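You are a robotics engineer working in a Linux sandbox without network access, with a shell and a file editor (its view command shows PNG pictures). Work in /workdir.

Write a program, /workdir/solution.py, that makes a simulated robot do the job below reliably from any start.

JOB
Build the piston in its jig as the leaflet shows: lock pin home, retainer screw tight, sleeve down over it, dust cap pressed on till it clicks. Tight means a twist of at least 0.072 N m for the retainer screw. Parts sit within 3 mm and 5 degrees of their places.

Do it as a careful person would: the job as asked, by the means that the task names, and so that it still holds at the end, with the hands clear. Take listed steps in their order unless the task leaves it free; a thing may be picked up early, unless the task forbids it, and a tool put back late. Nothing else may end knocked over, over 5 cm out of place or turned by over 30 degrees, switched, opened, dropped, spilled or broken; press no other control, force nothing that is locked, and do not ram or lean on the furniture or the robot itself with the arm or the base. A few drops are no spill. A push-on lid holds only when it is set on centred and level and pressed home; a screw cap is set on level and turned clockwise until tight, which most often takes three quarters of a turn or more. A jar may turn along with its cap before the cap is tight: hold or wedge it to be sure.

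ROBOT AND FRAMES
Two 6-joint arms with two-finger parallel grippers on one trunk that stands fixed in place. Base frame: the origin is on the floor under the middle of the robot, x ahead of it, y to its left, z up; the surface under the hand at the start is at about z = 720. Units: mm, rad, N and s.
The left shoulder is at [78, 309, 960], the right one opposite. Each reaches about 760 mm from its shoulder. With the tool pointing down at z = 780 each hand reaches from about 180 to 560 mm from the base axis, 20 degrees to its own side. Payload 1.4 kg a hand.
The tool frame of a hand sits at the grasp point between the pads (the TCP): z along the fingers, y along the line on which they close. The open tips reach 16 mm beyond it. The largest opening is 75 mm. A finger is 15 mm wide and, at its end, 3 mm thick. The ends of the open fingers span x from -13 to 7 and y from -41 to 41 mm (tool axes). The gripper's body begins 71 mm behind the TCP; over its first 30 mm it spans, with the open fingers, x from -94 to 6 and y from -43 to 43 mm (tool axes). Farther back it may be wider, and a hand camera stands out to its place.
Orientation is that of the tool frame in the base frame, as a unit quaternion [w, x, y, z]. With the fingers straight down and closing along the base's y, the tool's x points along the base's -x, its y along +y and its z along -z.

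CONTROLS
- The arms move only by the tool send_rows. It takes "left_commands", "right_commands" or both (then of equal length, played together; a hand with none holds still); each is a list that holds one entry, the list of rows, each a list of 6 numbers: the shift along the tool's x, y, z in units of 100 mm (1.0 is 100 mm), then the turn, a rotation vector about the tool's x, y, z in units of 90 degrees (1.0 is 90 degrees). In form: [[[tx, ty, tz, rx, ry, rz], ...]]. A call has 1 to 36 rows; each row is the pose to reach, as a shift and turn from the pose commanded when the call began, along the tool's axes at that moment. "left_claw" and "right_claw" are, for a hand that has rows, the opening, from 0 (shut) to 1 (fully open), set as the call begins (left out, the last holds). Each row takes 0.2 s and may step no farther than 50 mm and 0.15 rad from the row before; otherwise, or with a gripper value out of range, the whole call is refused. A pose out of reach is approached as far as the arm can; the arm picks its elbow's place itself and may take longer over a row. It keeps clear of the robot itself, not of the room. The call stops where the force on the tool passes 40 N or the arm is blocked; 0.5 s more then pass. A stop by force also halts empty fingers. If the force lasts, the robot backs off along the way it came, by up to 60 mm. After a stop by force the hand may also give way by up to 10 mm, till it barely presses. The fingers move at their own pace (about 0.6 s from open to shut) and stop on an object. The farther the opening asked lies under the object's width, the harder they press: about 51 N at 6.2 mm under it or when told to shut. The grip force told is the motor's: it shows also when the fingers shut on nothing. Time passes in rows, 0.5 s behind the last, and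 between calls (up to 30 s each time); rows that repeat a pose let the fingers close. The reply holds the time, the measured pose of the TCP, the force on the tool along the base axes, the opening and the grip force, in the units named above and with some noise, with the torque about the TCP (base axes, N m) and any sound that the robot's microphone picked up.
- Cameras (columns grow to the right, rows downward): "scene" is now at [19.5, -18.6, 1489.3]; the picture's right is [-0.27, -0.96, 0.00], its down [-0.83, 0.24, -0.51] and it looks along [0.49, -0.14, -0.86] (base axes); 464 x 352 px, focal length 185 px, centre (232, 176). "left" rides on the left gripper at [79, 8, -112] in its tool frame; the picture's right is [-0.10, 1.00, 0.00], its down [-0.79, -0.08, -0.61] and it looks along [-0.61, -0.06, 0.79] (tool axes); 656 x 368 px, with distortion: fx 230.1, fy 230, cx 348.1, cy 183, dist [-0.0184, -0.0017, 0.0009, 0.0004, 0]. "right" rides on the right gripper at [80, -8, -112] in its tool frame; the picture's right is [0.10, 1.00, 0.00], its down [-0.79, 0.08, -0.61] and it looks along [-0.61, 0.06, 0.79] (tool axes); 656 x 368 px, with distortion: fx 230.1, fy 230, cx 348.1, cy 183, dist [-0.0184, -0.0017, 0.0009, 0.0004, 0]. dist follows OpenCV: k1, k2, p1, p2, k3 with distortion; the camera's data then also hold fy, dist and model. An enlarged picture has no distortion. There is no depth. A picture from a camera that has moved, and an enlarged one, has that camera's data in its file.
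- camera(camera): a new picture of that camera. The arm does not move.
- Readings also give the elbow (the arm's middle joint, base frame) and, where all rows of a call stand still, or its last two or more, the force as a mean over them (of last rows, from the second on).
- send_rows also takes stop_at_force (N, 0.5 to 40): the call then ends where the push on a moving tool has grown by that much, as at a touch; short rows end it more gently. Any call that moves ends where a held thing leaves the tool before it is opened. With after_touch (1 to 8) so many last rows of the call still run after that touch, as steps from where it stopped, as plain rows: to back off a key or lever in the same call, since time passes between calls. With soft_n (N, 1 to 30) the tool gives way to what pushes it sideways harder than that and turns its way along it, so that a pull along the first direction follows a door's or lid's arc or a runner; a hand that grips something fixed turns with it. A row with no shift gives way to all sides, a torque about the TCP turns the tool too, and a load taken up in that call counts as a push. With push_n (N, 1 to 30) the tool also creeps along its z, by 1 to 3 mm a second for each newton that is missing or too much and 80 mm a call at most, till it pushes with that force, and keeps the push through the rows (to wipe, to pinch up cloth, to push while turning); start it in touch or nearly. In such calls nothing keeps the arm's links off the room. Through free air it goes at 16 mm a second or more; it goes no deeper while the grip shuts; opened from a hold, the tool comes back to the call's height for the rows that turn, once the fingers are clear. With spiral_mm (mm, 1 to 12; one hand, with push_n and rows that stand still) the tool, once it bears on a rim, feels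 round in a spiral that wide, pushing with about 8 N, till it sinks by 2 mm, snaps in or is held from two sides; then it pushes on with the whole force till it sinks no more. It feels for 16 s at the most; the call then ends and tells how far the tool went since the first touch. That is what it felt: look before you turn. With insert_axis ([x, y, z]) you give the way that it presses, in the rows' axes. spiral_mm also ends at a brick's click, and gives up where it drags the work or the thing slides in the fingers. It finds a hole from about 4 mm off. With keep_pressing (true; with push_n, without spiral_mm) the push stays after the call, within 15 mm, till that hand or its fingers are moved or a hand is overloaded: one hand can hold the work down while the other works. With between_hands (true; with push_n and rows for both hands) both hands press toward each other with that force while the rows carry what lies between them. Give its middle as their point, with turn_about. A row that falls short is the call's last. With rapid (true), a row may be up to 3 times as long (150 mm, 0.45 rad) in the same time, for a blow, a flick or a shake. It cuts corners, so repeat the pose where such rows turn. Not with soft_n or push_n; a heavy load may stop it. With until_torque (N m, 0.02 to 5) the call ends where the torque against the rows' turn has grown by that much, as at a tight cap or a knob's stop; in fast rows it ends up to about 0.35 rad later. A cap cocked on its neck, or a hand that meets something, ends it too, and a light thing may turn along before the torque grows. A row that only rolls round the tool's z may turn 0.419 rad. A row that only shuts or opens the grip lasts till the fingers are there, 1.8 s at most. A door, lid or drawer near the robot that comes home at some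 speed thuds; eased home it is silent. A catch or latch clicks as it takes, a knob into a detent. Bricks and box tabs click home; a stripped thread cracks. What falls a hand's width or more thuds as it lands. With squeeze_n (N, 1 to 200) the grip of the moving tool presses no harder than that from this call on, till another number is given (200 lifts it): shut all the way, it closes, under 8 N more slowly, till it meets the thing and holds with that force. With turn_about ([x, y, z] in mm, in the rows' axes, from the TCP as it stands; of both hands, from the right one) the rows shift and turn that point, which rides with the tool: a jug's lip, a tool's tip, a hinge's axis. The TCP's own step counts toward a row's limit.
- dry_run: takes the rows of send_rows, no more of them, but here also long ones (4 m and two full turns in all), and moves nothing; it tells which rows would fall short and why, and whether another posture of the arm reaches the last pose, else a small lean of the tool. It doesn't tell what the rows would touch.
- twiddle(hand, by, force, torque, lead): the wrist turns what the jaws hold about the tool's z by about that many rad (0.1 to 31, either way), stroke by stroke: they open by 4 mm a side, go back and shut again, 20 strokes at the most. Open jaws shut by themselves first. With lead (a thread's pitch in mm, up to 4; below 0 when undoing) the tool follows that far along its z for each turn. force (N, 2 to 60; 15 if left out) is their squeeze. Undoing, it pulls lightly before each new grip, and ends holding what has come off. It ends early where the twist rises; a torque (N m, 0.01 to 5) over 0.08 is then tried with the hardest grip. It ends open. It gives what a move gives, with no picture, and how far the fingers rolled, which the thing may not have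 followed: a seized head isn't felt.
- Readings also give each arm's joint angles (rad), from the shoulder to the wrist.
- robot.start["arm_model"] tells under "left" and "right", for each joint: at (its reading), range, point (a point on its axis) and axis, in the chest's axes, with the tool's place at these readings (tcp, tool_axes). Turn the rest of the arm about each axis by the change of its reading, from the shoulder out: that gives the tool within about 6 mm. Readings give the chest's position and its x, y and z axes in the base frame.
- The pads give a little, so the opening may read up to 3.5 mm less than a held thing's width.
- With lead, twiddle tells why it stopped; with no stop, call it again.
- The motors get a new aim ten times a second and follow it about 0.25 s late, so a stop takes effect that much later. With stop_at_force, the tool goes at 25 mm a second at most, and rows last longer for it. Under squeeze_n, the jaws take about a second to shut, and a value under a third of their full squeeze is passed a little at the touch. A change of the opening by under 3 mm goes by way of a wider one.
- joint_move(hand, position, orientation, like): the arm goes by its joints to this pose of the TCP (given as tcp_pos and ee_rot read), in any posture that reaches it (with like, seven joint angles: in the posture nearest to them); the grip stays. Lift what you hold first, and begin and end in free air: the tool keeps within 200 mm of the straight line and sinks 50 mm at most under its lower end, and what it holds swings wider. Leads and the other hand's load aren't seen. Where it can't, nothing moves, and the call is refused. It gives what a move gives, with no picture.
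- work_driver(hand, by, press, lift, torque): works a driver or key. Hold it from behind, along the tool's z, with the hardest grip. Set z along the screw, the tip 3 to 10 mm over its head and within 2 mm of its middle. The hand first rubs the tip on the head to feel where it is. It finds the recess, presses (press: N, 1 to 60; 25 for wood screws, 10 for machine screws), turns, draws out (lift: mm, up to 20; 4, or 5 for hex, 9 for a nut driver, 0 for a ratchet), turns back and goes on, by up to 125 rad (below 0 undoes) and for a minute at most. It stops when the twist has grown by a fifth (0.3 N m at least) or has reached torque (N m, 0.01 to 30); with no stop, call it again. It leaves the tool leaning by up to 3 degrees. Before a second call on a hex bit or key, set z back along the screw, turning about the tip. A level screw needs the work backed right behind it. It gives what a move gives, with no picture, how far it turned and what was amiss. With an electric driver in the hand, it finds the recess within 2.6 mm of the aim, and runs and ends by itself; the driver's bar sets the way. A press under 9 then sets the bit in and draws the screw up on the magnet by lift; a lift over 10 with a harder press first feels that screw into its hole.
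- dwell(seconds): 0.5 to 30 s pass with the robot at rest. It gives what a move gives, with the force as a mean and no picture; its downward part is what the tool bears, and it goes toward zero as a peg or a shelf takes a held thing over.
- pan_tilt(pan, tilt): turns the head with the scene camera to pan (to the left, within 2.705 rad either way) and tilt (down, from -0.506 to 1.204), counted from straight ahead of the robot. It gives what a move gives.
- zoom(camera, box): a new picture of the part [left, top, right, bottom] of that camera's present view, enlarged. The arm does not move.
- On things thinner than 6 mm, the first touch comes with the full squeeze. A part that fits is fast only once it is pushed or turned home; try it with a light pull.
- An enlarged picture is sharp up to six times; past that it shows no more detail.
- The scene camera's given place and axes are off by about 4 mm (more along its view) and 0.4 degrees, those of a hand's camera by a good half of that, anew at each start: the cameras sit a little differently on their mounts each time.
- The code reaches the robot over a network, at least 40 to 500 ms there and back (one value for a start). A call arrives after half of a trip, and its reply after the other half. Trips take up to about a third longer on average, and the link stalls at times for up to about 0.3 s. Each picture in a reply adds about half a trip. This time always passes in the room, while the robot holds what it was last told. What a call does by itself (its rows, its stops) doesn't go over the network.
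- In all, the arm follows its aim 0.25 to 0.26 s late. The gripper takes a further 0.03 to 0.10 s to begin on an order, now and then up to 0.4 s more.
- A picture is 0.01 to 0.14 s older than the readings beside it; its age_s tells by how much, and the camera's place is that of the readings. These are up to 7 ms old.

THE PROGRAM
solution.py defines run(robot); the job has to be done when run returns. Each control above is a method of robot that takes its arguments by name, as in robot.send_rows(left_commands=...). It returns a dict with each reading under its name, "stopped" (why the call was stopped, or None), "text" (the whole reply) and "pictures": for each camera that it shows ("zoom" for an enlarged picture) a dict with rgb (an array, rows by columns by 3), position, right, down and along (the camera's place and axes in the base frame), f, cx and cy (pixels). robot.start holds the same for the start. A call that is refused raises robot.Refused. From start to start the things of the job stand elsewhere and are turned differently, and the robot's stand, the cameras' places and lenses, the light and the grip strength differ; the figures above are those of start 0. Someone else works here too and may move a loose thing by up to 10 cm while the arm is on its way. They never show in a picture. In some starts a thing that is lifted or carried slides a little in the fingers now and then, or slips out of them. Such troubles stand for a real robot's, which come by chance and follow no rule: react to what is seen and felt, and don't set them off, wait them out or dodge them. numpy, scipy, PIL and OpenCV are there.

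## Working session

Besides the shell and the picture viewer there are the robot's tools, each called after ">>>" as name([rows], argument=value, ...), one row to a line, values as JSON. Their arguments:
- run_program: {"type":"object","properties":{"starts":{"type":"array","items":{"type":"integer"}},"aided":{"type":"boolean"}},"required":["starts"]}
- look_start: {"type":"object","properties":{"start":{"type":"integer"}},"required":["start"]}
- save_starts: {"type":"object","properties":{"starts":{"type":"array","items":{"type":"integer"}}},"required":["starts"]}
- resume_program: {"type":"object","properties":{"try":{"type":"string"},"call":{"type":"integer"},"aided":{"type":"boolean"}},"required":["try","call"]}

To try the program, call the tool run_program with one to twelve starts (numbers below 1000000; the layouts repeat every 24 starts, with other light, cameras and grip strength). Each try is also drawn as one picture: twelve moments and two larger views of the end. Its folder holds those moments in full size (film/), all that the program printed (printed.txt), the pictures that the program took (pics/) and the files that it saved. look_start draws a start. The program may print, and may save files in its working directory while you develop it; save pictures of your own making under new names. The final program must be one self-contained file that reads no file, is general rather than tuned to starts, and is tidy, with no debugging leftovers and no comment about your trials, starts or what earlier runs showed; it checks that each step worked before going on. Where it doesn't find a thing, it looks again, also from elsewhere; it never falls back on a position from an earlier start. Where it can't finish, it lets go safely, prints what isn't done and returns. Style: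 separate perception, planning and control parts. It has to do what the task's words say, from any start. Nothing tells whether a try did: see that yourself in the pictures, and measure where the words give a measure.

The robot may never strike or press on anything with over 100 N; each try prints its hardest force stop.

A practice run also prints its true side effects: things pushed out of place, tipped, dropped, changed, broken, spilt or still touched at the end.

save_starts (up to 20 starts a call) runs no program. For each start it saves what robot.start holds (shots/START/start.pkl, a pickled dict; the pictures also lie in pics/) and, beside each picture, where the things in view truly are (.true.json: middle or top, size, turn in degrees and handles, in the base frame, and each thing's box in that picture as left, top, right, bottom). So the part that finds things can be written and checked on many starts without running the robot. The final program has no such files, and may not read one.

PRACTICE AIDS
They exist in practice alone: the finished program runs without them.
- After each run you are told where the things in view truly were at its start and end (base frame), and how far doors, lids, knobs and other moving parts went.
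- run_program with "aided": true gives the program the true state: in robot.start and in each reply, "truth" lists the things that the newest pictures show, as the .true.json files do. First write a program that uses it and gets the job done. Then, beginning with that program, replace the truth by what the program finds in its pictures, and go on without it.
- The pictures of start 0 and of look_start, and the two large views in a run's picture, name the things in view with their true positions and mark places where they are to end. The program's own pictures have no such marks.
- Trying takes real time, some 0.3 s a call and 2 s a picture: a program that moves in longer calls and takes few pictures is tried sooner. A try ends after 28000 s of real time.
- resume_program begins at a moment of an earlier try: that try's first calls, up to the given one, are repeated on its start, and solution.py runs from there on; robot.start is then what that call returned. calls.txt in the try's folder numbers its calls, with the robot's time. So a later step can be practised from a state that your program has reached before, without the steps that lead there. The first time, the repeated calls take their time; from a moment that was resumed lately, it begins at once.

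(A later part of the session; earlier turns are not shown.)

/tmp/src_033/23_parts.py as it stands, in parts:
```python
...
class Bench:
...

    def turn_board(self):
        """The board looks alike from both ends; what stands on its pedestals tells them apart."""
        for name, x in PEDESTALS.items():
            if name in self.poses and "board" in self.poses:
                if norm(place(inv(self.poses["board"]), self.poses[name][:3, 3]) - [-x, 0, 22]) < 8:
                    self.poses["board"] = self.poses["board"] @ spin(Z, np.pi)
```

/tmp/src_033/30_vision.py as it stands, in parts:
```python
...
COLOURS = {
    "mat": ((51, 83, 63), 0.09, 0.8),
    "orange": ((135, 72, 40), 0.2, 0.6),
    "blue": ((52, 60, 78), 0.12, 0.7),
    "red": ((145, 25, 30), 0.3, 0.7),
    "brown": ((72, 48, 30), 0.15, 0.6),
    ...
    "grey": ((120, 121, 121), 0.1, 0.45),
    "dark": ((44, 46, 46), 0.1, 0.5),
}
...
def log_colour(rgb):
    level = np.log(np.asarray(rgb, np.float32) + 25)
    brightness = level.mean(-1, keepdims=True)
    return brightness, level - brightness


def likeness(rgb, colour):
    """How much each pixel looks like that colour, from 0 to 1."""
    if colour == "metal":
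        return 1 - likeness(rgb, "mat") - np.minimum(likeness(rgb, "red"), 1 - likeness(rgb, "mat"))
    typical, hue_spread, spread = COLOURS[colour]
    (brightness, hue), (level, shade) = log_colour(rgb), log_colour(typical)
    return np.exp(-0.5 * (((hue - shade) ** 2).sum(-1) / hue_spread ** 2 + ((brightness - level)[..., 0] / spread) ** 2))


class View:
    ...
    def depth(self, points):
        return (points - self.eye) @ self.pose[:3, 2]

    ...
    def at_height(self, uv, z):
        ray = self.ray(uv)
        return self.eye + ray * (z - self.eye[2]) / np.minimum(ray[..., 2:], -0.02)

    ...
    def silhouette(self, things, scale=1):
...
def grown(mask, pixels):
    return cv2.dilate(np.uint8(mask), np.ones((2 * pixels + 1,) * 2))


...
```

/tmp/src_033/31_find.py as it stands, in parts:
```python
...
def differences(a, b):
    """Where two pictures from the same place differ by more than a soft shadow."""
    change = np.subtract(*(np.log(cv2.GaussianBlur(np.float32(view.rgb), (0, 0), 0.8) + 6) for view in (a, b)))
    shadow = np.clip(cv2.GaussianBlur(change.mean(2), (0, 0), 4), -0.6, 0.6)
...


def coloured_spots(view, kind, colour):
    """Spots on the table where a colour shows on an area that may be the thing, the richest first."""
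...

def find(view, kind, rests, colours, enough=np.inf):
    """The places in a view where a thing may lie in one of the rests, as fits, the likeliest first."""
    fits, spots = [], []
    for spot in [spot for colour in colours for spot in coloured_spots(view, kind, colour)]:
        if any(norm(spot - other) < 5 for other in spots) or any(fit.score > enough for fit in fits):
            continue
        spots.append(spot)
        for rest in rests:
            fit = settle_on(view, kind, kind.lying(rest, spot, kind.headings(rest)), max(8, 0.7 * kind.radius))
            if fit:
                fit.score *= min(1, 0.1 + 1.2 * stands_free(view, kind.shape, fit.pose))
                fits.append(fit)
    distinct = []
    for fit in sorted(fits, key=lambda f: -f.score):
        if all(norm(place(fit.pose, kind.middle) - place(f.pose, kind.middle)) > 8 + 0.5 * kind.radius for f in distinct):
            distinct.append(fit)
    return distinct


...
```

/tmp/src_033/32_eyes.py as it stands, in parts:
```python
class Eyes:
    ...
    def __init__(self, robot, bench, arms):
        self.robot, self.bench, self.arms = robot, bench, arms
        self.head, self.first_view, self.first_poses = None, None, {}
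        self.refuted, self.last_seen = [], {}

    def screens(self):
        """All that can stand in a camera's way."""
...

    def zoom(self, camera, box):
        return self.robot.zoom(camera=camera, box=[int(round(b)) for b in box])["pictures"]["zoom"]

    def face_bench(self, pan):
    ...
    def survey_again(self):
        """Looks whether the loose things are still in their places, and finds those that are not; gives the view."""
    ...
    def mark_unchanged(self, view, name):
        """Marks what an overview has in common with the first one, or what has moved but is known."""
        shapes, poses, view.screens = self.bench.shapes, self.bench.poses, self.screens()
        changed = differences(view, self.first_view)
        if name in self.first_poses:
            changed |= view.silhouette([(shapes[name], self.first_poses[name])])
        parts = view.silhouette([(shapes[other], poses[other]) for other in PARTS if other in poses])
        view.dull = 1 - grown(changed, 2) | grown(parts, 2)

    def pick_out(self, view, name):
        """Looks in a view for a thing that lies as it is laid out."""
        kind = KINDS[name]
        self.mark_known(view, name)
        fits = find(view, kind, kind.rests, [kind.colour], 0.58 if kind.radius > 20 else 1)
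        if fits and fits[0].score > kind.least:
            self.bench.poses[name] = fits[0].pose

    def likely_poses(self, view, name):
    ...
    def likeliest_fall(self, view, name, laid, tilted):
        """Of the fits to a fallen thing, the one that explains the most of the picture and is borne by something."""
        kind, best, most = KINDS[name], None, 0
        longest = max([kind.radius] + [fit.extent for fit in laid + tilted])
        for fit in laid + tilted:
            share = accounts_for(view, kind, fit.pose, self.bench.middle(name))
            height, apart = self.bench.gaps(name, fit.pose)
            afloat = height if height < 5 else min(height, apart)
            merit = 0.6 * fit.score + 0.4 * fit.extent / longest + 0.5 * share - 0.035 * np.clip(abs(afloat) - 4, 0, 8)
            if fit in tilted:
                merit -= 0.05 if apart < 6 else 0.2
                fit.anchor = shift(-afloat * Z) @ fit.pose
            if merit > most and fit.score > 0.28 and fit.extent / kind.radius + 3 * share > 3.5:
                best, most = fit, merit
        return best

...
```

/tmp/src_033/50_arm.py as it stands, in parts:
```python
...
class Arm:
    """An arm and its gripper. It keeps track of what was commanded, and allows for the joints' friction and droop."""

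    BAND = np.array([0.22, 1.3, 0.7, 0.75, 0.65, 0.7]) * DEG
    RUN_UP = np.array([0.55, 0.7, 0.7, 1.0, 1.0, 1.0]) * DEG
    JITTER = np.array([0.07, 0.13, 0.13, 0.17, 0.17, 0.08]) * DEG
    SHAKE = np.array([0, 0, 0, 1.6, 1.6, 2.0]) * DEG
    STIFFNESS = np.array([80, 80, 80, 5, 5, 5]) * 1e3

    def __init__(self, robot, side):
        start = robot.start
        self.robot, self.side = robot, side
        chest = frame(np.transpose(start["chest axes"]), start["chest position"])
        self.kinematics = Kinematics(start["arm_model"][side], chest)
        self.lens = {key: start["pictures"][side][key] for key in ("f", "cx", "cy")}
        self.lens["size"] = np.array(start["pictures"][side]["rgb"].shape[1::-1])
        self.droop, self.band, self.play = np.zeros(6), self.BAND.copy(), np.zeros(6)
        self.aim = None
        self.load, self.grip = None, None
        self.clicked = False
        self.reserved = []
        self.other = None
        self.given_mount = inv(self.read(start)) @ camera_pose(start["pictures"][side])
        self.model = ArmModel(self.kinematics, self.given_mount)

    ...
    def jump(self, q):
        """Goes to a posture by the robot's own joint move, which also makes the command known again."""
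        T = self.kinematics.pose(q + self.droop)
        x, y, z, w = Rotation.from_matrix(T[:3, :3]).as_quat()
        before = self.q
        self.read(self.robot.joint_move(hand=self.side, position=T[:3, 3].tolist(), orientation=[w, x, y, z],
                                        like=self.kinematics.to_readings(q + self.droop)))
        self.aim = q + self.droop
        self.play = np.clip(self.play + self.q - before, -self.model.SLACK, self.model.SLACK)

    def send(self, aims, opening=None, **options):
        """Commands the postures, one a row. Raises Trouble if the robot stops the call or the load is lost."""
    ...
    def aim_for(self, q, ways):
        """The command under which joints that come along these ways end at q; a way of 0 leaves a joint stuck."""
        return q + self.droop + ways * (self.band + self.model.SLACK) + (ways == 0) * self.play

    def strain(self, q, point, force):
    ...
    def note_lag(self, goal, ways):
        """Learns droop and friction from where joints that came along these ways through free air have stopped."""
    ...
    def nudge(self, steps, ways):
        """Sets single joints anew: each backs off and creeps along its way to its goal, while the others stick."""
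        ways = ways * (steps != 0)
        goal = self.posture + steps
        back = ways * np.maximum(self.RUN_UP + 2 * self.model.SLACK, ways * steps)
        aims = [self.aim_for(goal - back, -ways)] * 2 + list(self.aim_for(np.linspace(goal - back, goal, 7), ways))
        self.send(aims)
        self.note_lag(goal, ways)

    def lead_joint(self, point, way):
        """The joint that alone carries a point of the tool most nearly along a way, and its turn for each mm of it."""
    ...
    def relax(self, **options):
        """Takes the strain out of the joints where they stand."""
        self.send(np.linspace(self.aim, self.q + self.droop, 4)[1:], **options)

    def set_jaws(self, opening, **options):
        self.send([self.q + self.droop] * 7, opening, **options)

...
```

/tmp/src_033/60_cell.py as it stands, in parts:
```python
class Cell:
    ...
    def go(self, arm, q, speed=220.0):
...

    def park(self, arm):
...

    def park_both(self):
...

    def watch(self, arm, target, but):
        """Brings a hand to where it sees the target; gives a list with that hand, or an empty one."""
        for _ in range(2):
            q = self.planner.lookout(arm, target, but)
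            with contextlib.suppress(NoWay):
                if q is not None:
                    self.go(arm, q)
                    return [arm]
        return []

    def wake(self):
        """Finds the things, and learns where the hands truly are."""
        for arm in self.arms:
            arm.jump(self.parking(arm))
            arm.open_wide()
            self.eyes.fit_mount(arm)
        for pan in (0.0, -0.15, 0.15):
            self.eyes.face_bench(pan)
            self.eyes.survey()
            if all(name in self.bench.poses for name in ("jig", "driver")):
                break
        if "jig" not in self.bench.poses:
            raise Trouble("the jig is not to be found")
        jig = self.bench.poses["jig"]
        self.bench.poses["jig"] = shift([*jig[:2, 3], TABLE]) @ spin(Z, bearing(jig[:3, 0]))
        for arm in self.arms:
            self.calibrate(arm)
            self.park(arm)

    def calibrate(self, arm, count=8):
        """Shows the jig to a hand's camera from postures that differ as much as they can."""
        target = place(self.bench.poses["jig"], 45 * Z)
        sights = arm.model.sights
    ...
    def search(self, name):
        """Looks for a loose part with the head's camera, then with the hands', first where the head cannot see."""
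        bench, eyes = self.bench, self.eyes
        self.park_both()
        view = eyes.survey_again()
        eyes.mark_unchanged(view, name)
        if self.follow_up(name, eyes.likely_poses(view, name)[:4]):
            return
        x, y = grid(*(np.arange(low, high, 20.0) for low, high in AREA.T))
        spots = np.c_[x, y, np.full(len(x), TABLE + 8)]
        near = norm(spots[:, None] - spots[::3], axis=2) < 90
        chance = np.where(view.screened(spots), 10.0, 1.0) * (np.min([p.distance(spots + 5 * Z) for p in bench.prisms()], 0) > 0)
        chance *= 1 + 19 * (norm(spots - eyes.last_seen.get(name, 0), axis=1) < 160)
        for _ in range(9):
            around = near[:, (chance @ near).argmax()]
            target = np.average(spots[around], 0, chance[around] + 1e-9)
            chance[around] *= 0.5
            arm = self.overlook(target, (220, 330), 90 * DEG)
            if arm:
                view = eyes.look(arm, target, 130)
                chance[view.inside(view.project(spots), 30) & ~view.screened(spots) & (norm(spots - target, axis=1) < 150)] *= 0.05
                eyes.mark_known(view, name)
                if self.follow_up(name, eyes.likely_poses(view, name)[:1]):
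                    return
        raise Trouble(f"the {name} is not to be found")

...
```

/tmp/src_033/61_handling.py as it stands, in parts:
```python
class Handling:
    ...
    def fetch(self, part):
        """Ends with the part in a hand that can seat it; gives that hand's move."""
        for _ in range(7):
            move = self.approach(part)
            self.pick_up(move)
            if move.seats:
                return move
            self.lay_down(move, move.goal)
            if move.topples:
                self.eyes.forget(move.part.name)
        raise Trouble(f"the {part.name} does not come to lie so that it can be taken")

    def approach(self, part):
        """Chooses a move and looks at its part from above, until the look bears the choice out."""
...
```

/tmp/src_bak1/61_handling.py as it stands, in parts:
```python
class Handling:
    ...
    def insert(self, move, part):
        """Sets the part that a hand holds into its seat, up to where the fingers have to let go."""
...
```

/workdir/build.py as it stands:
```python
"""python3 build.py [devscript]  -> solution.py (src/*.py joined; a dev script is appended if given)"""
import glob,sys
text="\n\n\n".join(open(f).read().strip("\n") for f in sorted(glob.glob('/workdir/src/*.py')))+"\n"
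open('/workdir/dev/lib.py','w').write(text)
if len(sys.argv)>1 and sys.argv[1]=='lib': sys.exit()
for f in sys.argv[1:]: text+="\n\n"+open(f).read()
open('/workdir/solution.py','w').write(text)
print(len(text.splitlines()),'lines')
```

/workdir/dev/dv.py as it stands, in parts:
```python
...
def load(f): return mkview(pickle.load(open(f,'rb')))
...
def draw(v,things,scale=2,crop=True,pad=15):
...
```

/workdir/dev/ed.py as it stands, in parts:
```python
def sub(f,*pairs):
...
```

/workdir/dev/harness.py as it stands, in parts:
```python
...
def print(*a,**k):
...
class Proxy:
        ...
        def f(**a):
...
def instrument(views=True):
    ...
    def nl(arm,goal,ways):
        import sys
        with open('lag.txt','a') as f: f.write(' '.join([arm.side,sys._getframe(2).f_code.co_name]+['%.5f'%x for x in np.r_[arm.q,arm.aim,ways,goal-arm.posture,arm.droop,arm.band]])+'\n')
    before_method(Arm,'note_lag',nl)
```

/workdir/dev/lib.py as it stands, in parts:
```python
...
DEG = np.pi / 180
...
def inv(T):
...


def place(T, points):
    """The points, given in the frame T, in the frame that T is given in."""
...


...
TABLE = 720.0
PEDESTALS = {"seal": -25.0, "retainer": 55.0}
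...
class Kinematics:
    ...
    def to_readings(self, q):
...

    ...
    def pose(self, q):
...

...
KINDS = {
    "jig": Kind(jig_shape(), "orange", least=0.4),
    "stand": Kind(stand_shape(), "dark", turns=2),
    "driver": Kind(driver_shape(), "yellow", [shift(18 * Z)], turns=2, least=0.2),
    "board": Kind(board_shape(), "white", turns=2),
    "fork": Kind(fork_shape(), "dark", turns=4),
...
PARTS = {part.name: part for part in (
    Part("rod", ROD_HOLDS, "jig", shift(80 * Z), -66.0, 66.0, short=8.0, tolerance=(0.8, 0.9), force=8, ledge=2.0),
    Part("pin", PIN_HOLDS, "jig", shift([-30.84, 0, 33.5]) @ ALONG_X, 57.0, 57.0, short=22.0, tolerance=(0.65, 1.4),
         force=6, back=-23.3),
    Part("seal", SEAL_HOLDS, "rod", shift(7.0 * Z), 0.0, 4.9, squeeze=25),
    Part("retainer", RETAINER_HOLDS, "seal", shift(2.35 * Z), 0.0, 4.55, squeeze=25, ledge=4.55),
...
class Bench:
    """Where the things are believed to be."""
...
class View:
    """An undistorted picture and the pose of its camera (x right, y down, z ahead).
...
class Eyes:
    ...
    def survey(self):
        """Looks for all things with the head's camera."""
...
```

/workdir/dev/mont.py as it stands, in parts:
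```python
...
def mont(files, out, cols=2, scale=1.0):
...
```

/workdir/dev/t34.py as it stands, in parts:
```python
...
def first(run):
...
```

```bash
cd /workdir; python3 - <<'EOF'
import sys; sys.path.insert(0,'dev')
from ed import *
sub('30_vision.py',
 ('"dark": ((44, 46, 46), 0.1, 0.5)','"dark": ((42, 48, 43), 0.1, 0.5)'),
 ('''def likeness(rgb, colour):''','''def white_balance(rgb):
    """Gains for red, green and blue that give the mat in a picture its typical hue."""
    green = log_colour(rgb)[1][..., 1] > 0.12
    gains = np.divide(COLOURS["mat"][0], np.median(rgb[green], 0)) if green.mean() > 0.02 else np.ones(3)
    return gains / gains.mean()


def likeness(rgb, colour):'''))
sub('31_find.py',
 ('''    if colour == "metal":
        _, labels''','''    if colour == "metal":
        # All that is not mat counts as metal, so what is too long or too large for the thing has to go.
        run = 2 * int(125 * view.focal / view.depth(view.at_height(view.size / 2, TABLE))) + 1
        for line in (np.ones((1, run)), np.ones((run, 1))):
            mask &= 1 - grown(cv2.morphologyEx(mask, cv2.MORPH_OPEN, line, borderValue=0), 1)
        _, labels'''))
sub('32_eyes.py',
 ('''        self.head, self.first_view, self.first_poses = None, None, {}
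''','''        self.gains = {camera: white_balance(picture["rgb"]) for camera, picture in robot.start["pictures"].items()}
        self.head, self.first_view, self.first_poses = None, None, {}
'''),
 ('''        return self.robot.zoom(camera=camera, box=[int(round(b)) for b in box])["pictures"]["zoom"]
''','''        picture = self.robot.zoom(camera=camera, box=[int(round(b)) for b in box])["pictures"]["zoom"]
        return {**picture, "rgb": np.uint8(np.minimum(picture["rgb"] * self.gains[camera] + 0.5, 255))}
'''),
 ('''        shapes, poses, view.screens = self.bench.shapes, self.bench.poses, self.screens()
        changed = differences(view, self.first_view)
        if name in self.first_poses:
            changed |= view.silhouette([(shapes[name], self.first_poses[name])])
''','''        shapes, poses, view.screens = self.bench.shapes, self.bench.poses, self.screens()
        changed = differences(view, self.first_view) | view.silhouette([(shapes[name], self.first_poses[name])])
'''),
 ('''        fits = find(view, kind, kind.rests, [kind.colour], 0.58 if kind.radius > 20 else 1)
        if fits and fits[0].score > kind.least:
            self.bench.poses[name] = fits[0].pose
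''','''        for colour in dict.fromkeys([kind.colour, "metal"]):
            fits = find(view, kind, kind.rests, [colour], 0.58 if kind.radius > 20 else 1)
            if fits and fits[0].score > kind.least + 0.1 * (colour != kind.colour):
                self.bench.poses[name] = fits[0].pose
                break
'''),
 ('''            if merit > most and fit.score > 0.28 and fit.extent / kind.radius + 3 * share > 3.5:
''','''            if merit > most and fit.score > (0.28 if apart > -8 else 0.45) and fit.extent / kind.radius + 3 * share > 3.5:
'''))
sub('60_cell.py',
 ('''            self.calibrate(arm)
            self.park(arm)
''','''            self.calibrate(arm)
            self.park(arm)
        for name in [name for name in PARTS if name not in self.bench.poses]:
            with contextlib.suppress(Trouble):
                self.search(name)
'''),
 ('''        self.park_both()
        view = eyes.survey_again()
        eyes.mark_unchanged(view, name)
''','''        view = self.look_round()
        (eyes.mark_unchanged if name in eyes.first_poses else eyes.mark_known)(view, name)
'''),
 ('''    def watch(self, arm, target, but):''','''    def look_round(self):
        """Takes the hands out of the head's view and brings the places of the loose things up to date; gives the view."""
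        self.park_both()
        return self.eyes.survey_again()

    def watch(self, arm, target, but):'''))
sub('61_handling.py',
 ('''        for _ in range(7):
            move = self.approach(part)
''','''        self.cell.look_round()
        for _ in range(7):
            move = self.approach(part)
'''))
sub('50_arm.py',
 ('''    """An arm and its gripper. It keeps track of what was commanded, and allows for the joints' friction and droop."""
''','''    """An arm and its gripper. It keeps track of what was commanded, and allows for the joints' friction and droop.

    A moving joint trails its command by band and droop; one at rest stays put under a command that is poise ahead of it.
    """
'''),
 ('''        self.droop, self.band, self.play = np.zeros(6), self.BAND.copy(), np.zeros(6)
''','''        self.band = self.BAND.copy()
        self.droop, self.poise, self.play = np.zeros((3, 6))
'''),
 ('''        T = self.kinematics.pose(q + self.droop)
''','''        T = self.kinematics.pose(q + self.poise)
'''),
 ('''to_readings(q + self.droop)))
        self.aim = q + self.droop
''','''to_readings(q + self.poise)))
        self.aim = q + self.poise
'''),
 ('''        return q + self.droop + ways * (self.band + self.model.SLACK) + (ways == 0) * self.play
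''','''        offset = self.poise + abs(ways) * (self.droop - self.poise)
        return q + offset + ways * (self.band + self.model.SLACK) + (ways == 0) * self.play
'''),
 ('''        goal = self.posture + steps
        back =''','''        goal, before = self.posture + steps, self.q
        back ='''),
 ('''        self.send(aims)
        self.note_lag(goal, ways)
''','''        self.send(aims)
        self.poise = np.clip(self.poise - (self.q - before) * (ways == 0), -DEG, DEG)
        self.note_lag(goal, ways)
'''),
 ('''np.linspace(self.aim, self.q + self.droop, 4)''','''np.linspace(self.aim, self.q + self.poise, 4)'''),
 ('''self.send([self.q + self.droop] * 7''','''self.send([self.q + self.poise] * 7'''))
sub('dev/harness.py',("arm.droop,arm.band]","arm.droop,arm.band,arm.poise]"))
EOF
python3 build.py lib; cat dev/dv.py | head -60; cat runs/033_start18/printed.txt | head -40; ls runs/033_start18 runs/033_start18/pics | head -40
```

```text
"""dev helpers on top of lib.py"""
from lib import *
import pickle,glob,inspect,time
from PIL import Image
from mont import mont
np.set_printoptions(precision=2,suppress=True,linewidth=190)
def campose(p): return frame(Rotation.from_matrix(np.array([p["right"],p["down"],p["along"]]).T).as_matrix(),p["position"])
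def mkview(p): return View(p['rgb'],p['f'],(p['cx'],p['cy']),campose(p))
def load(f): return mkview(pickle.load(open(f,'rb')))
JIG={0:(530,-150),7:(530,-150),8:(530,-150),9:(530,-150),1:(580,-200),2:(480,-150),5:(480,-150),3:(530,50),4:(530,-100),11:(530,-100),6:(480,-100),10:(480,0)}
def jigpose(s): return shift([JIG[s][0]-10,JIG[s][1],720])
def survey(s):
    d=pickle.load(open(f'/workdir/runs/015_start{s}/survey.pkl','rb')); t=d['tiles']
    v=mkview(dict(t[0],rgb=np.vstack([np.hstack([x['rgb'] for x in t[i:i+3]]) for i in (0,3)])))
    return v,{x['name'].split()[-1]:x for x in d['truth']},d
def draw(v,things,scale=2,crop=True,pad=15):
    im=cv2.resize(v.rgb,None,fx=scale,fy=scale,interpolation=cv2.INTER_CUBIC); U=[]
    for k,(shape,T) in enumerate(things):
        _,uv,n,W,ok=v.outline(shape,T); uv=uv[ok]; U.append(uv)
        for p in (uv+.5)*scale-.5: cv2.circle(im,(int(round(p[0])),int(round(p[1]))),1 if scale>2.5 else 0,[(255,255,0),(0,255,255),(255,0,255)][k%3],-1)
    U=np.vstack(U) if U else []
    if crop and len(U):
        lo=np.maximum((U.min(0)-pad)*scale,0).astype(int); hi=((U.max(0)+pad)*scale).astype(int); im=im[lo[1]:hi[1],lo[0]:hi[0]]
    return Image.fromarray(im)
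def sheet(ims,out='/tmp/a.png',cols=5,size=300):
    mont([i.resize((max(1,int(i.width*size/max(i.size))),max(1,int(i.height*size/max(i.size)))),Image.LANCZOS) for i in ims],out,cols)
def bundle(make,free,views,Ts,priors,reaches=(6,4,3,2.5,2,2),psig=2.,par=None):
    """shape parameters shared, one pose per view (priors: information matrices)"""
    par=dict({k:p.default for k,p in inspect.signature(make).parameters.items()},**(par or {})); p0=dict(par); free=free or list(par); Ts=list(Ts); T0=list(Ts); F=len(free)
    for reach in reaches:
        sh=make(**par); H=np.eye(F)/psig**2; b=np.array([p0[f]-par[f] for f in free])/psig**2; others=[]; keep=[]
        for f in free:
            for e in (.01,-.01):
                o=make(**{**par,f:par[f]+e})
                if len(o.edges(np.ones(3)*99))==len(sh.edges(np.ones(3)*99)): break
            others.append((o,e))
        for k,(v,T) in enumerate(zip(views,Ts)):
            T=Ts[k]=Fit([v],sh,T,priors[k],(reach,),T0[k]).pose; m=Fit.match(v,sh,T,reach)
            if not m: continue
            _,P,px,n,w=m; M=inv(v.pose)@T; eye=inv(M)[:3,3]; E=sh.edges(eye)[:,:3]
            i=np.array([np.abs(E-p).sum(1).argmin() for p in P]); L=place(M,P); r=((px-v.pixels(L))*n).sum(1)
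            a=np.c_[n,-(n*L[:,:2]).sum(1)/L[:,2]]*v.focal/L[:,2:]@M[:3,:3]
            J=np.c_[np.array([((o.edges(eye)[i,:3]-P)/e*a).sum(1) for o,e in others]).T,a,np.cross(P,a)]
            w=.25*w/(1+(r/(.35*reach))**2)**2; A=J.T@(J*w[:,None]); g=J.T@(w*r); A[F:,F:]+=priors[k]; g[F:]-=priors[k]@untwist(inv(T0[k])@T)
            S=np.linalg.solve(A[F:,F:],A[F:,:F]); H+=A[:F,:F]-A[:F,F:]@S; b+=g[:F]-S.T@g[F:]; keep.append((k,S))
        x=np.linalg.solve(H,b)
        for j,f in enumerate(free): par[f]+=x[j]
        for k,S in keep: Ts[k]=Ts[k]@twist(-S@x)
    sd=np.sqrt(np.diag(np.linalg.inv(H))); sh=make(**par)
    print(make.__name__,', '.join(f"{f}={par[f]:.2f}" for f in free),'\n  sd',sd,'edges',np.array([Fit.judge(v,sh,T)[0] for v,T in zip(views,Ts)]))
    return par,Ts
def register(v,T0,reach=40):
    sh=jig_shape(); c=T0[:3,3]
    P=slide(v,sh,shift(c)@spin(v.pose[:3,2],np.array([-4,0,4])*DEG),reach)
    if not P: return None
    f=max((Fit([v],sh,T,belief(T,15,.1),(12,10,8,6,4,3,2,2)) for T in P[:2]),key=lambda f:f.score)
    return f
[69] rod: the rod is not to be found
[93] rod: the rod is not to be found
[114] rod: the rod is not to be found
[139] rod: the rod is not to be found
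[196] rod: the rod is not to be found
[839] MOUNTED ['jig', 'rod', 'pin', 'seal', 'retainer', 'screw', 'sleeve', 'cap'] t 2665
runs/033_start18:
calls.txt
ck_cap.pkl
ck_pin.pkl
ck_retainer.pkl
ck_rod.pkl
ck_screw.pkl
ck_seal.pkl
ck_sleeve.pkl
ck_woken.pkl
film
film.png
lag.txt
log.txt
pics
printed.txt
solution.py
v

runs/033_start18/pics:
000_left.json
000_left.png
000_right.json
000_right.png
000_scene.json
000_scene.png
002_zoom.json
002_zoom.png
004_zoom.json
004_zoom.png
007_scene.json
007_scene.png
008_zoom.json
008_zoom.png
009_zoom.json
009_zoom.png
010_zoom.json
010_zoom.png
011_zoom.json
011_zoom.png
```

```bash
cd /workdir; python3 - <<'EOF'
import sys; sys.path.insert(0,'dev')
from ed import *
sub('50_arm.py',("(ways == 0), -DEG, DEG)","(ways == 0), -self.BAND, self.BAND)"))
EOF
ls shots; ls shots/0 shots/0/pics; python3 - <<'EOF'
import json
d=json.load(open('/workdir/shots/0/pics/000_scene.true.json')) if __import__('os').path.exists('/workdir/shots/0/pics/000_scene.true.json') else None
print(d)
EOF
```

```text
0
1
10
11
2
24
25
3
4
5
6
7
8
9
shots/0:
pics
start.pkl

shots/0/pics:
000_left.json
000_left.png
000_left.true.json
000_right.json
000_right.png
000_right.true.json
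000_scene.json
000_scene.png
000_scene.true.json
{'time_s': 0.0, 'things': [{'name': 'piston rod', 'centre': [392.0, -110.0, 741.0], 'size': [47.0, 47.0, 78.0], 'yaw': 134.0, 'tilt': 86, 'foot_top_z': [715.0, 768.0], 'box': [221, 179, 235, 196]}, {'name': 'lock pin', 'centre': [450.0, 129.0, 729.0], 'size': [22.0, 80.0, 22.0], 'yaw': -172.0, 'tilt': 6, 'foot_top_z': [714.0, 744.0], 'box': [166, 186, 184, 195]}, {'name': 'cup seal', 'centre': [421.0, -346.0, 745.0], 'size': [49.0, 49.0, 7.0], 'yaw': -57.0, 'tilt': 0, 'foot_top_z': [742.0, 749.0], 'box': [272, 164, 281, 172]}, {'name': 'cup retainer', 'centre': [465.0, -413.0, 745.0], 'size': [44.0, 44.0, 8.0], 'yaw': -57.0, 'tilt': 0, 'foot_top_z': [741.0, 749.0], 'box': [280, 154, 290, 162]}, {'name': 'flanged sleeve', 'centre': [620.0, 140.0, 746.0], 'size': [59.0, 59.0, 52.0], 'yaw': -94.0, 'tilt': 0, 'foot_top_z': [720.0, 772.0], 'box': [160, 151, 175, 167]}, {'name': 'retainer screw', 'centre': [528.0, -54.0, 728.0], 'size': [9.0, 9.0, 16.0], 'yaw': 20.0, 'tilt': 0, 'foot_top_z': [720.0, 735.0]}, {'name': 'dust cap', 'centre': [557.0, 221.0, 730.0], 'size': [59.0, 58.0, 19.0], 'yaw': 96.0, 'tilt': 0, 'foot_top_z': [720.0, 739.0], 'box': [147, 171, 160, 181]}, {'name': 'white seal board', 'centre': [435.0, -367.0, 733.0], 'size': [190.0, 90.0, 26.0], 'yaw': -57.0, 'tilt': 0, 'foot_top_z': [720.0, 746.0], 'box': [259, 151, 296, 186]}, {'name': 'electric cross screwdriver', 'centre': [599.0, -400.0, 879.0], 'size': [42.0, 42.0, 134.0], 'yaw': -90.0, 'tilt': 0, 'foot_top_z': [812.0, 946.0], 'box': [270, 120, 282, 131]}, {'name': 'way bar (green end pushed in: it drives in; red: o', 'centre': [594.0, -400.0, 828.0], 'moves': 'slides', 'axis': [-1.0, 0.0, -0.01], 'now': 5.0, 'shut_open': [-5.0, 5.0]}, {'name': 'piston fork',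 'centre': [580.0, 50.0, 758.0], 'size': [72.0, 72.0, 76.0], 'yaw': -90.0, 'tilt': 0, 'foot_top_z': [720.0, 796.0], 'box': [180, 152, 197, 172]}]}
```

```bash
cd /workdir; python3 build.py lib; cat > dev/t55.py <<'EOF'
"""survey on the saved overviews with white balance"""
from vw import *
import os,lib,sys
class A: pass
starts=[int(a) for a in sys.argv[1:]] or sorted(int(f[:-4]) for f in os.listdir('/tmp/ov'))
for s in starts:
    d=pickle.load(open('/tmp/ov/%d.pkl'%s,'rb')); run=sorted(glob.glob('/workdir/runs/0*_start%d/pics/000_scene.png'%s))[-1]
    g=white_balance(np.array(Image.open(run).convert('RGB')))
    v=View(np.uint8(np.minimum(d['rgb']*g+.5,255)),d['f'],d['c'],d['pose'])
    e=object.__new__(Eyes); e.bench=Bench(); e.arms=[]
    for T in d['arms']:
        a=A(); a.width=75; a.tool=T; a.load=None; e.arms.append(a)
    e.overview=lambda: v
    f0=lib.find; L=[]
    def fd(view,kind,rests,colours,enough):
        r=f0(view,kind,rests,colours,enough); n=[k for k in KINDS if KINDS[k] is kind][0]
        L.append('%s%s %s'%(n[:3],'*'*(colours[0]!=kind.colour),'/'.join('%d'%(100*x.score) for x in r[:2]))); return r
    lib.find=fd; t=time.time(); e.survey(); lib.find=f0
    print(s,'%.0fs'%(time.time()-t),' | '.join(L),'MISSING' if len(e.bench.poses)<14 else '',[n for n in [*KINDS,'leaflet'] if n not in e.bench.poses] or '',flush=True)
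    pickle.dump({n:T for n,T in e.bench.poses.items()},open('/tmp/ov_%d.out'%s,'wb'))
EOF
cd dev; timeout 560 python3 t55.py
```

```text
12 8s jig 51 | sta 57/26 | dri 67/10 | boa 52 | for 60/26 | res 76 | cap 68 | sle 59 | sea 44 | ret 54/24 | pin 39 | rod 51 | scr 58  
13 6s jig 64 | sta 75 | dri 54/14 | boa 67 | for 75 | res 76/30 | cap 68 | sle 64 | sea 55 | ret 63/27 | pin 56 | rod 53 | scr 60  
14 6s jig 56 | sta 78 | dri 45/14 | boa 66 | for 69 | res 74 | cap 64 | sle 64 | sea 51 | ret 56/39 | pin 40 | rod 44 | scr 64  
15 6s jig 56 | sta 72 | dri 52/10 | boa 60 | for 72 | res 74 | cap 63 | sle 60 | sea 45 | ret 50/37 | pin 63 | rod 44 | scr 53  
16 6s jig 57 | sta 58 | dri 61/15 | boa 63 | for 71 | res 73 | cap 65 | sle 61 | sea 48 | ret 55/38 | pin 41 | rod 39 | scr 62  
17 6s jig 58 | sta 77 | dri 45/9 | boa 63 | for 73/22 | res 71 | cap 65 | sle 64 | sea 47 | ret 56/35 | pin 61 | rod 56 | scr 64  
18 6s jig 65 | sta 66 | dri 54 | boa 64 | for 65/20 | res 68 | cap 65 | sle 64 | sea 41 | ret 51/40 | pin 52 | rod 49 | scr 66/7  
19 5s jig 57 | sta 70 | dri 64/9 | boa 66 | for 70 | res 72 | cap 66 | sle 67 | sea 52 | ret 58/0 | pin 52 | rod 45 | scr 57  
20 6s jig 61 | sta 59 | dri 54 | boa 69 | for 68/29 | res 71 | cap 67 | sle 54/27 | sea 47/14 | ret 47/39 | pin 45 | rod 57 | scr 68  
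21 5s jig 71 | sta 73 | dri 46 | boa 39 | for 62/19 | res 67 | cap 65 | sle 66 | sea 51 | ret 61/28 | pin 55 | rod 38 | scr 62  
22 5s jig 63 | sta 79 | dri 66/10 | boa 65 | for 72 | res 66 | cap 69 | sle 76 | sea 58 | ret 66/24 | pin 49 | rod 60 | scr 71/23  
23 6s jig 59 | sta 77 | dri 59/13 | boa 66 | for 77 | res 69 | cap 69 | sle 69 | sea 60 | ret 62/39 | pin 52 | rod 60 | scr 60  
25 7s jig 57 | sta 75 | dri 50/18 | boa 56/17 | for 72 | res 78/31 | cap 62 | sle 62 | sea 57 | ret 58/29 | pin 69 | rod 64 | scr 60  
26 7s jig 52 | sta 53/32 | dri 65/10 | boa 56 | for 64/27 | res 73 | cap 63 | sle 63 | sea 47 | ret 53/33 | pin 64 | rod 49 | scr 58  
27 9s jig 57 | sta 74 | dri 45 | boa 69 | for 70/17 | res 69 | cap 64 | sle 69 | sea 52 | ret 53/37 | pin 34 | rod 56/40 | scr 58  
29 5s jig 59 | sta 64 | dri 55/11 | boa 43 | for 71 | res 67 | cap 67 | sle 68 | sea 58 | ret 60/25 | pin 48 | rod 54 | scr 60  
30 6s jig 58 | sta 77 | dri 52/11 | boa 64 | for 70 | res 71 | cap 66 | sle 68 | sea 48 | ret 55/36 | pin 41 | rod 46 | scr 68  
31 5s jig 57 | sta 73 | dri 53/15 | boa 63 | for 70 | res 64 | cap 56/16 | sle 62 | sea 56 | ret 61/24 | pin 56 | rod 52 | scr 69/26  
32 5s jig 56 | sta 80 | dri 51/12 | boa 76 | for 79/27 | res 73 | cap 64 | sle 59 | sea 55 | ret 58/0 | pin 48 | rod 50 | scr 68  
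35 6s jig 62 | sta 79 | dri 51/13 | boa 53 | for 70 | res 71 | cap 65 | sle 65 | sea 52 | ret 56/41 | pin 46 | rod 57 | scr 58  
48 6s jig 58 | sta 78 | dri 61/13 | boa 58 | for 74 | res 72 | cap 67 | sle 73 | sea 55 | ret 65/29 | pin 44 | rod 47 | scr 62/25  
49 7s jig 59 | sta 76 | dri 55/18 | boa 54/40 | for 69/23 | res 71/31 | cap 65 | sle 63 | sea 57 | ret 31/29 | pin 65 | rod 64 | scr 61  
52 8s jig 53 | sta 73 | dri 46/12 | boa 55 | for 71 | res 72 | cap 57/16 | sle 56/21 | sea 53/15 | ret 53/39 | pin 40 | rod 44/42 | scr 62  
55 5s jig 55 | sta 63 | dri 68/11 | boa 62 | for 67 | res 73 | cap 67 | sle 63 | sea 56 | ret 59/24 | pin 52 | rod 46 | scr 62  
57 6s jig 57 | sta 73 | dri 50/13 | boa 54 | for 68 | res 74 | cap 60 | sle 63 | sea 52 | ret 62/25 | pin 46 | rod 48 | scr 65/12  
58 6s jig 66 | sta 74 | dri 47 | boa 57 | for 70/25 | res 70 | cap 65 | sle 63 | sea 52 | ret 50/42 | pin 41 | rod 42 | scr 71/42  
```

```bash
cd /workdir/dev; cat > t56.py <<'EOF'
from vw import *
import sys
ims=[]
for s in sys.argv[1:]:
    s=int(s); d=pickle.load(open('/tmp/ov/%d.pkl'%s,'rb')); run=sorted(glob.glob('/workdir/runs/0*_start%d/pics/000_scene.png'%s))[-1]
    g=white_balance(np.array(Image.open(run).convert('RGB')))
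    v=View(np.uint8(np.minimum(d['rgb']*g+.5,255)),d['f'],d['c'],d['pose']); P=pickle.load(open('/tmp/ov_%d.out'%s,'rb'))
    ims.append(draw(v,[(KINDS[n].shape,T) for n,T in P.items() if n in PARTS],0.93,False))
mont(ims,'/tmp/a.png',1)
EOF
python3 t56.py 49 52
```

```text
(no output)
```

View /tmp/a.png

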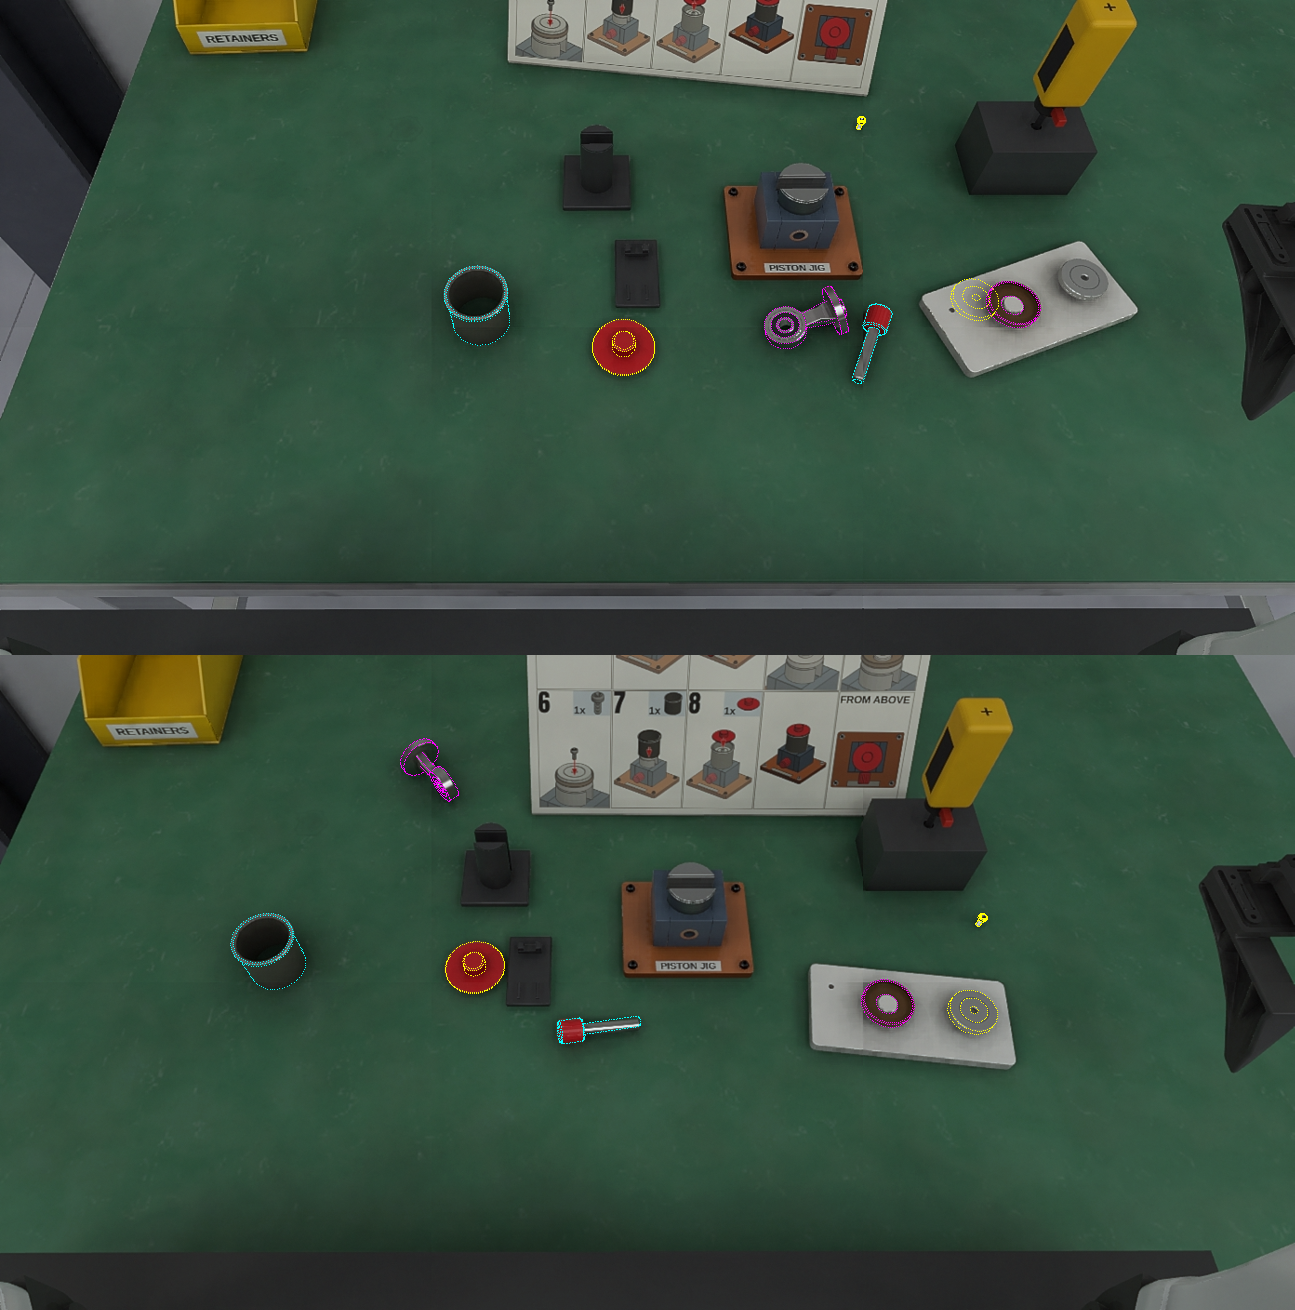

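```bash
cd /workdir; grep -n "PEDESTALS" src/*.py; python3 - <<'EOF'
import sys; sys.path.insert(0,'dev')
from ed import *
sub('31_find.py',
 ('''def find(view, kind, rests, colours, enough=np.inf):
    """The places in a view where a thing may lie in one of the rests, as fits, the likeliest first."""
    fits, spots = [], []
    for spot in [spot for colour in colours for spot in coloured_spots(view, kind, colour)]:
''','''def find(view, kind, rests, colours, usual=(), enough=np.inf):
    """The places in a view where a thing may lie in one of the rests, as fits, the likeliest first.

    It is looked for at its usual spots and where the colours show, until a fit scores enough.
    """
    fits, spots = [], []
    for spot in [*usual, *(spot for colour in colours for spot in coloured_spots(view, kind, colour))]:
'''))
sub('32_eyes.py',("[colour], 0.58 if","[colour], self.bench.pedestals(name), 0.58 if"))
sub('23_parts.py',('''    def turn_board(self):''','''    def pedestals(self, name):
        """Where a part's pedestal may be, with the board either way round."""
        if name not in PEDESTALS or "board" not in self.poses:
            return []
        return place(self.poses["board"], np.outer([PEDESTALS[name], -PEDESTALS[name]], X) + 22 * Z)

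    def turn_board(self):'''))
sub('dev/t55.py',("def fd(view,kind,rests,colours,enough):","def fd(view,kind,rests,colours,*enough):"),("colours,enough); n=","colours,*enough); n="))
EOF
python3 build.py lib; cd dev; timeout 560 python3 t55.py | sed -E 's/jig.*(sea [0-9])/\1/'; cat > t57.py <<'EOF'
from vw import *
import os
for s in sorted(int(f[:-4]) for f in os.listdir('/tmp/ov')):
    P=pickle.load(open('/tmp/ov_%d.out'%s,'rb')); B=inv(P['board'])
    print(s,s%24,*[place(B,P[n][:3,3]).round() for n in ('seal','retainer')],*[place(P[n],KINDS[n].middle)[:2].round() for n in ('rod','pin','screw','sleeve','cap')])
EOF
python3 t57.py | sort -k2,2n
```

```text
src/21_things.py:2:PEDESTALS = {"seal": -25.0, "retainer": 55.0}
src/21_things.py:112:    s.prisms += [Prism(shift([x, 0, 16]), [17, 17, 5], 17) for x in PEDESTALS.values()]
src/23_parts.py:235:        for name, x in PEDESTALS.items():
12 7s sea 44/16 | ret 54/24 | pin 39 | rod 51 | scr 58  
13 5s sea 55/11 | ret 64 | pin 56 | rod 53 | scr 60  
14 6s sea 51/11 | ret 56/39 | pin 40 | rod 44 | scr 64  
15 6s sea 45/14 | ret 52/37 | pin 63 | rod 44 | scr 53  
16 6s sea 48/10 | ret 55/38 | pin 41 | rod 39 | scr 62  
17 6s sea 48/10 | ret 56/34 | pin 61 | rod 56 | scr 64  
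18 6s sea 41/11 | ret 51/40 | pin 52 | rod 49 | scr 66/7  
19 6s sea 52/12 | ret 58/21 | pin 52 | rod 45 | scr 57  
20 7s sea 46/14 | ret 47/39 | pin 45 | rod 57 | scr 68  
21 5s sea 51/9 | ret 61/16 | pin 55 | rod 38 | scr 62  
22 5s sea 58/10 | ret 66/21 | pin 49 | rod 60 | scr 71/23  
23 5s sea 60 | ret 62 | pin 52 | rod 60 | scr 60  
25 7s sea 57/11 | ret 58 | pin 69 | rod 64 | scr 60  
26 7s sea 47/11 | ret 53/33 | pin 64 | rod 49 | scr 58  
27 9s sea 51/10 | ret 53/37 | pin 34 | rod 56/40 | scr 58  
29 5s sea 58 | ret 60 | pin 48 | rod 54 | scr 60  
30 6s sea 48/11 | ret 56/36 | pin 41 | rod 46 | scr 68  
31 6s sea 56/10 | ret 61/23 | pin 56 | rod 52 | scr 69/26  
32 6s sea 55/11 | ret 58/13 | pin 48 | rod 50 | scr 68  
35 6s sea 52/15 | ret 56/41 | pin 46 | rod 57 | scr 58  
48 6s sea 55/16 | ret 65 | pin 44 | rod 47 | scr 62/25  
49 7s sea 57/14 | ret 61 | pin 65 | rod 64 | scr 61  
52 9s sea 53/15 | ret 54/39 | pin 40 | rod 44/42 | scr 62  
55 5s sea 56/12 | ret 59/24 | pin 52 | rod 46 | scr 62  
57 6s sea 52/12 | ret 61/22 | pin 46 | rod 48 | scr 65/12  
58 6s sea 52/10 | ret 50/42 | pin 41 | rod 42 | scr 71/42  
48 0 [-25.  -0.  22.] [56. -0. 21.] [ 392. -109.] [452. 129.] [528. -54.] [620. 140.] [557. 221.]
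25 1 [-25.   1.  22.] [56.  1. 20.] [ 456. -204.] [ 435. -263.] [ 718. -302.] [469. 110.] [436. -29.]
49 1 [-25.   1.  22.] [57.  1. 20.] [ 450. -202.] [ 427. -262.] [ 709. -300.] [460. 111.] [427. -28.]
26 2 [-25.  -0.  23.] [55. -0. 22.] [633.   3.] [549. 130.] [ 427. -259.] [541. 282.] [250.  -8.]
27 3 [-25.   0.  21.] [56.  0. 20.] [435.  34.] [423.  43.] [305.  -4.] [322.  59.] [637. 123.]
52 4 [-26.   0.  21.] [55.  1. 20.] [722. 186.] [402.  -5.] [ 527. -405.] [476. 325.] [471. 122.]
29 5 [-27.   0.  22.] [55.  0. 21.] [ 577. -146.] [382. -43.] [ 302. -197.] [398. 118.] [578. 169.]
30 6 [-25.   0.  21.] [56.  1. 20.] [ 516. -219.] [340. -70.] [575. -13.] [323. 182.] [566. 195.]
31 7 [-26.   0.  21.] [55.  1. 20.] [509. 205.] [647. -84.] [462. -48.] [ 397. -149.] [297.  56.]
55 7 [-25.  -0.  22.] [55.  0. 21.] [492. 198.] [632. -84.] [451. -51.] [ 389. -151.] [288.  49.]
32 8 [-25.   1.  22.] [55.  1. 20.] [ 415. -111.] [282.  12.] [ 518. -239.] [611. -50.] [346. 236.]
57 9 [-24.   0.  21.] [56.  1. 20.] [ 296. -157.] [ 629. -262.] [416. -49.] [489.  67.] [637. 137.]
58 10 [-24.   0.  22.] [56.  1. 21.] [251. 119.] [574. -68.] [515. -81.] [366. 287.] [648. 353.]
35 11 [-25.  -0.  22.] [56. -0. 21.] [569. 294.] [582. -97.] [ 477. -205.] [533. 215.] [353. 229.]
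12 12 [-25.   1.  22.] [54.  1. 22.] [541.  -0.] [ 621. -141.] [ 351. -238.] [ 319. -100.] [536. 184.]
13 13 [-25.   1.  21.] [57.  1. 19.] [ 594. -266.] [481. 113.] [ 443. -549.] [505. 271.] [374. 123.]
14 14 [-25.   1.  21.] [56.  1. 20.] [ 346. -147.] [419. -51.] [ 625. -188.] [335. 206.] [546. 288.]
15 15 [-25.  -0.  22.] [55. -0. 21.] [399. 171.] [540.  24.] [ 482. -465.] [ 471. -206.] [655. 176.]
16 16 [-25.   0.  22.] [55.  0. 21.] [589. -98.] [551. 228.] [445. -41.] [419.  86.] [ 299. -114.]
17 17 [-26.   0.  21.] [55.  1. 20.] [453. 305.] [ 480. -172.] [341. -33.] [289.  31.] [576. 287.]
18 18 [-25.   0.  22.] [55.  0. 21.] [241. 277.] [334.  63.] [536. 134.] [468. 298.] [588.  19.]
19 19 [-25.   0.  22.] [55.  1. 21.] [566.  36.] [350. 166.] [ 447. -352.] [347. -20.] [492. 220.]
20 20 [-25.   0.  22.] [54. -0. 22.] [545.  38.] [326.  24.] [ 511. -138.] [608.  82.] [480. 363.]
21 21 [-25.  -1.  21.] [55. -1. 21.] [ 518. -124.] [472. 116.] [337. 174.] [529. 368.] [601.  23.]
22 22 [-25.  -0.  21.] [56.  1. 20.] [ 575. -191.] [304. 221.] [387.  -0.] [331.  85.] [668. 219.]
23 23 [-25.   0.  22.] [56.  0. 20.] [626. -64.] [416. 129.] [ 357. -384.] [396. -41.] [499. 237.]
```

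```bash
cd /workdir/dev; python3 t56.py 27 58; python3 - <<'EOF'
import json
for t in json.load(open('/workdir/shots/3/pics/000_scene.true.json'))['things']: print(t['name'],t['centre'])
EOF
```

```text
piston rod [428.0, 29.0, 739.0]
lock pin [393.0, -13.0, 729.0]
cup seal [458.0, -172.0, 745.0]
cup retainer [469.0, -251.0, 745.0]
flanged sleeve [315.0, 54.0, 746.0]
retainer screw [298.0, -9.0, 728.0]
dust cap [627.0, 117.0, 730.0]
white seal board [461.0, -196.0, 733.0]
electric cross screwdriver [599.0, -200.0, 879.0]
way bar (green end pushed in: it drives in; red: o [594.0, -200.0, 828.0]
electric cross screwdriver shaft [600.0, -200.0, 775.0]
piston fork [580.0, 250.0, 758.0]
```

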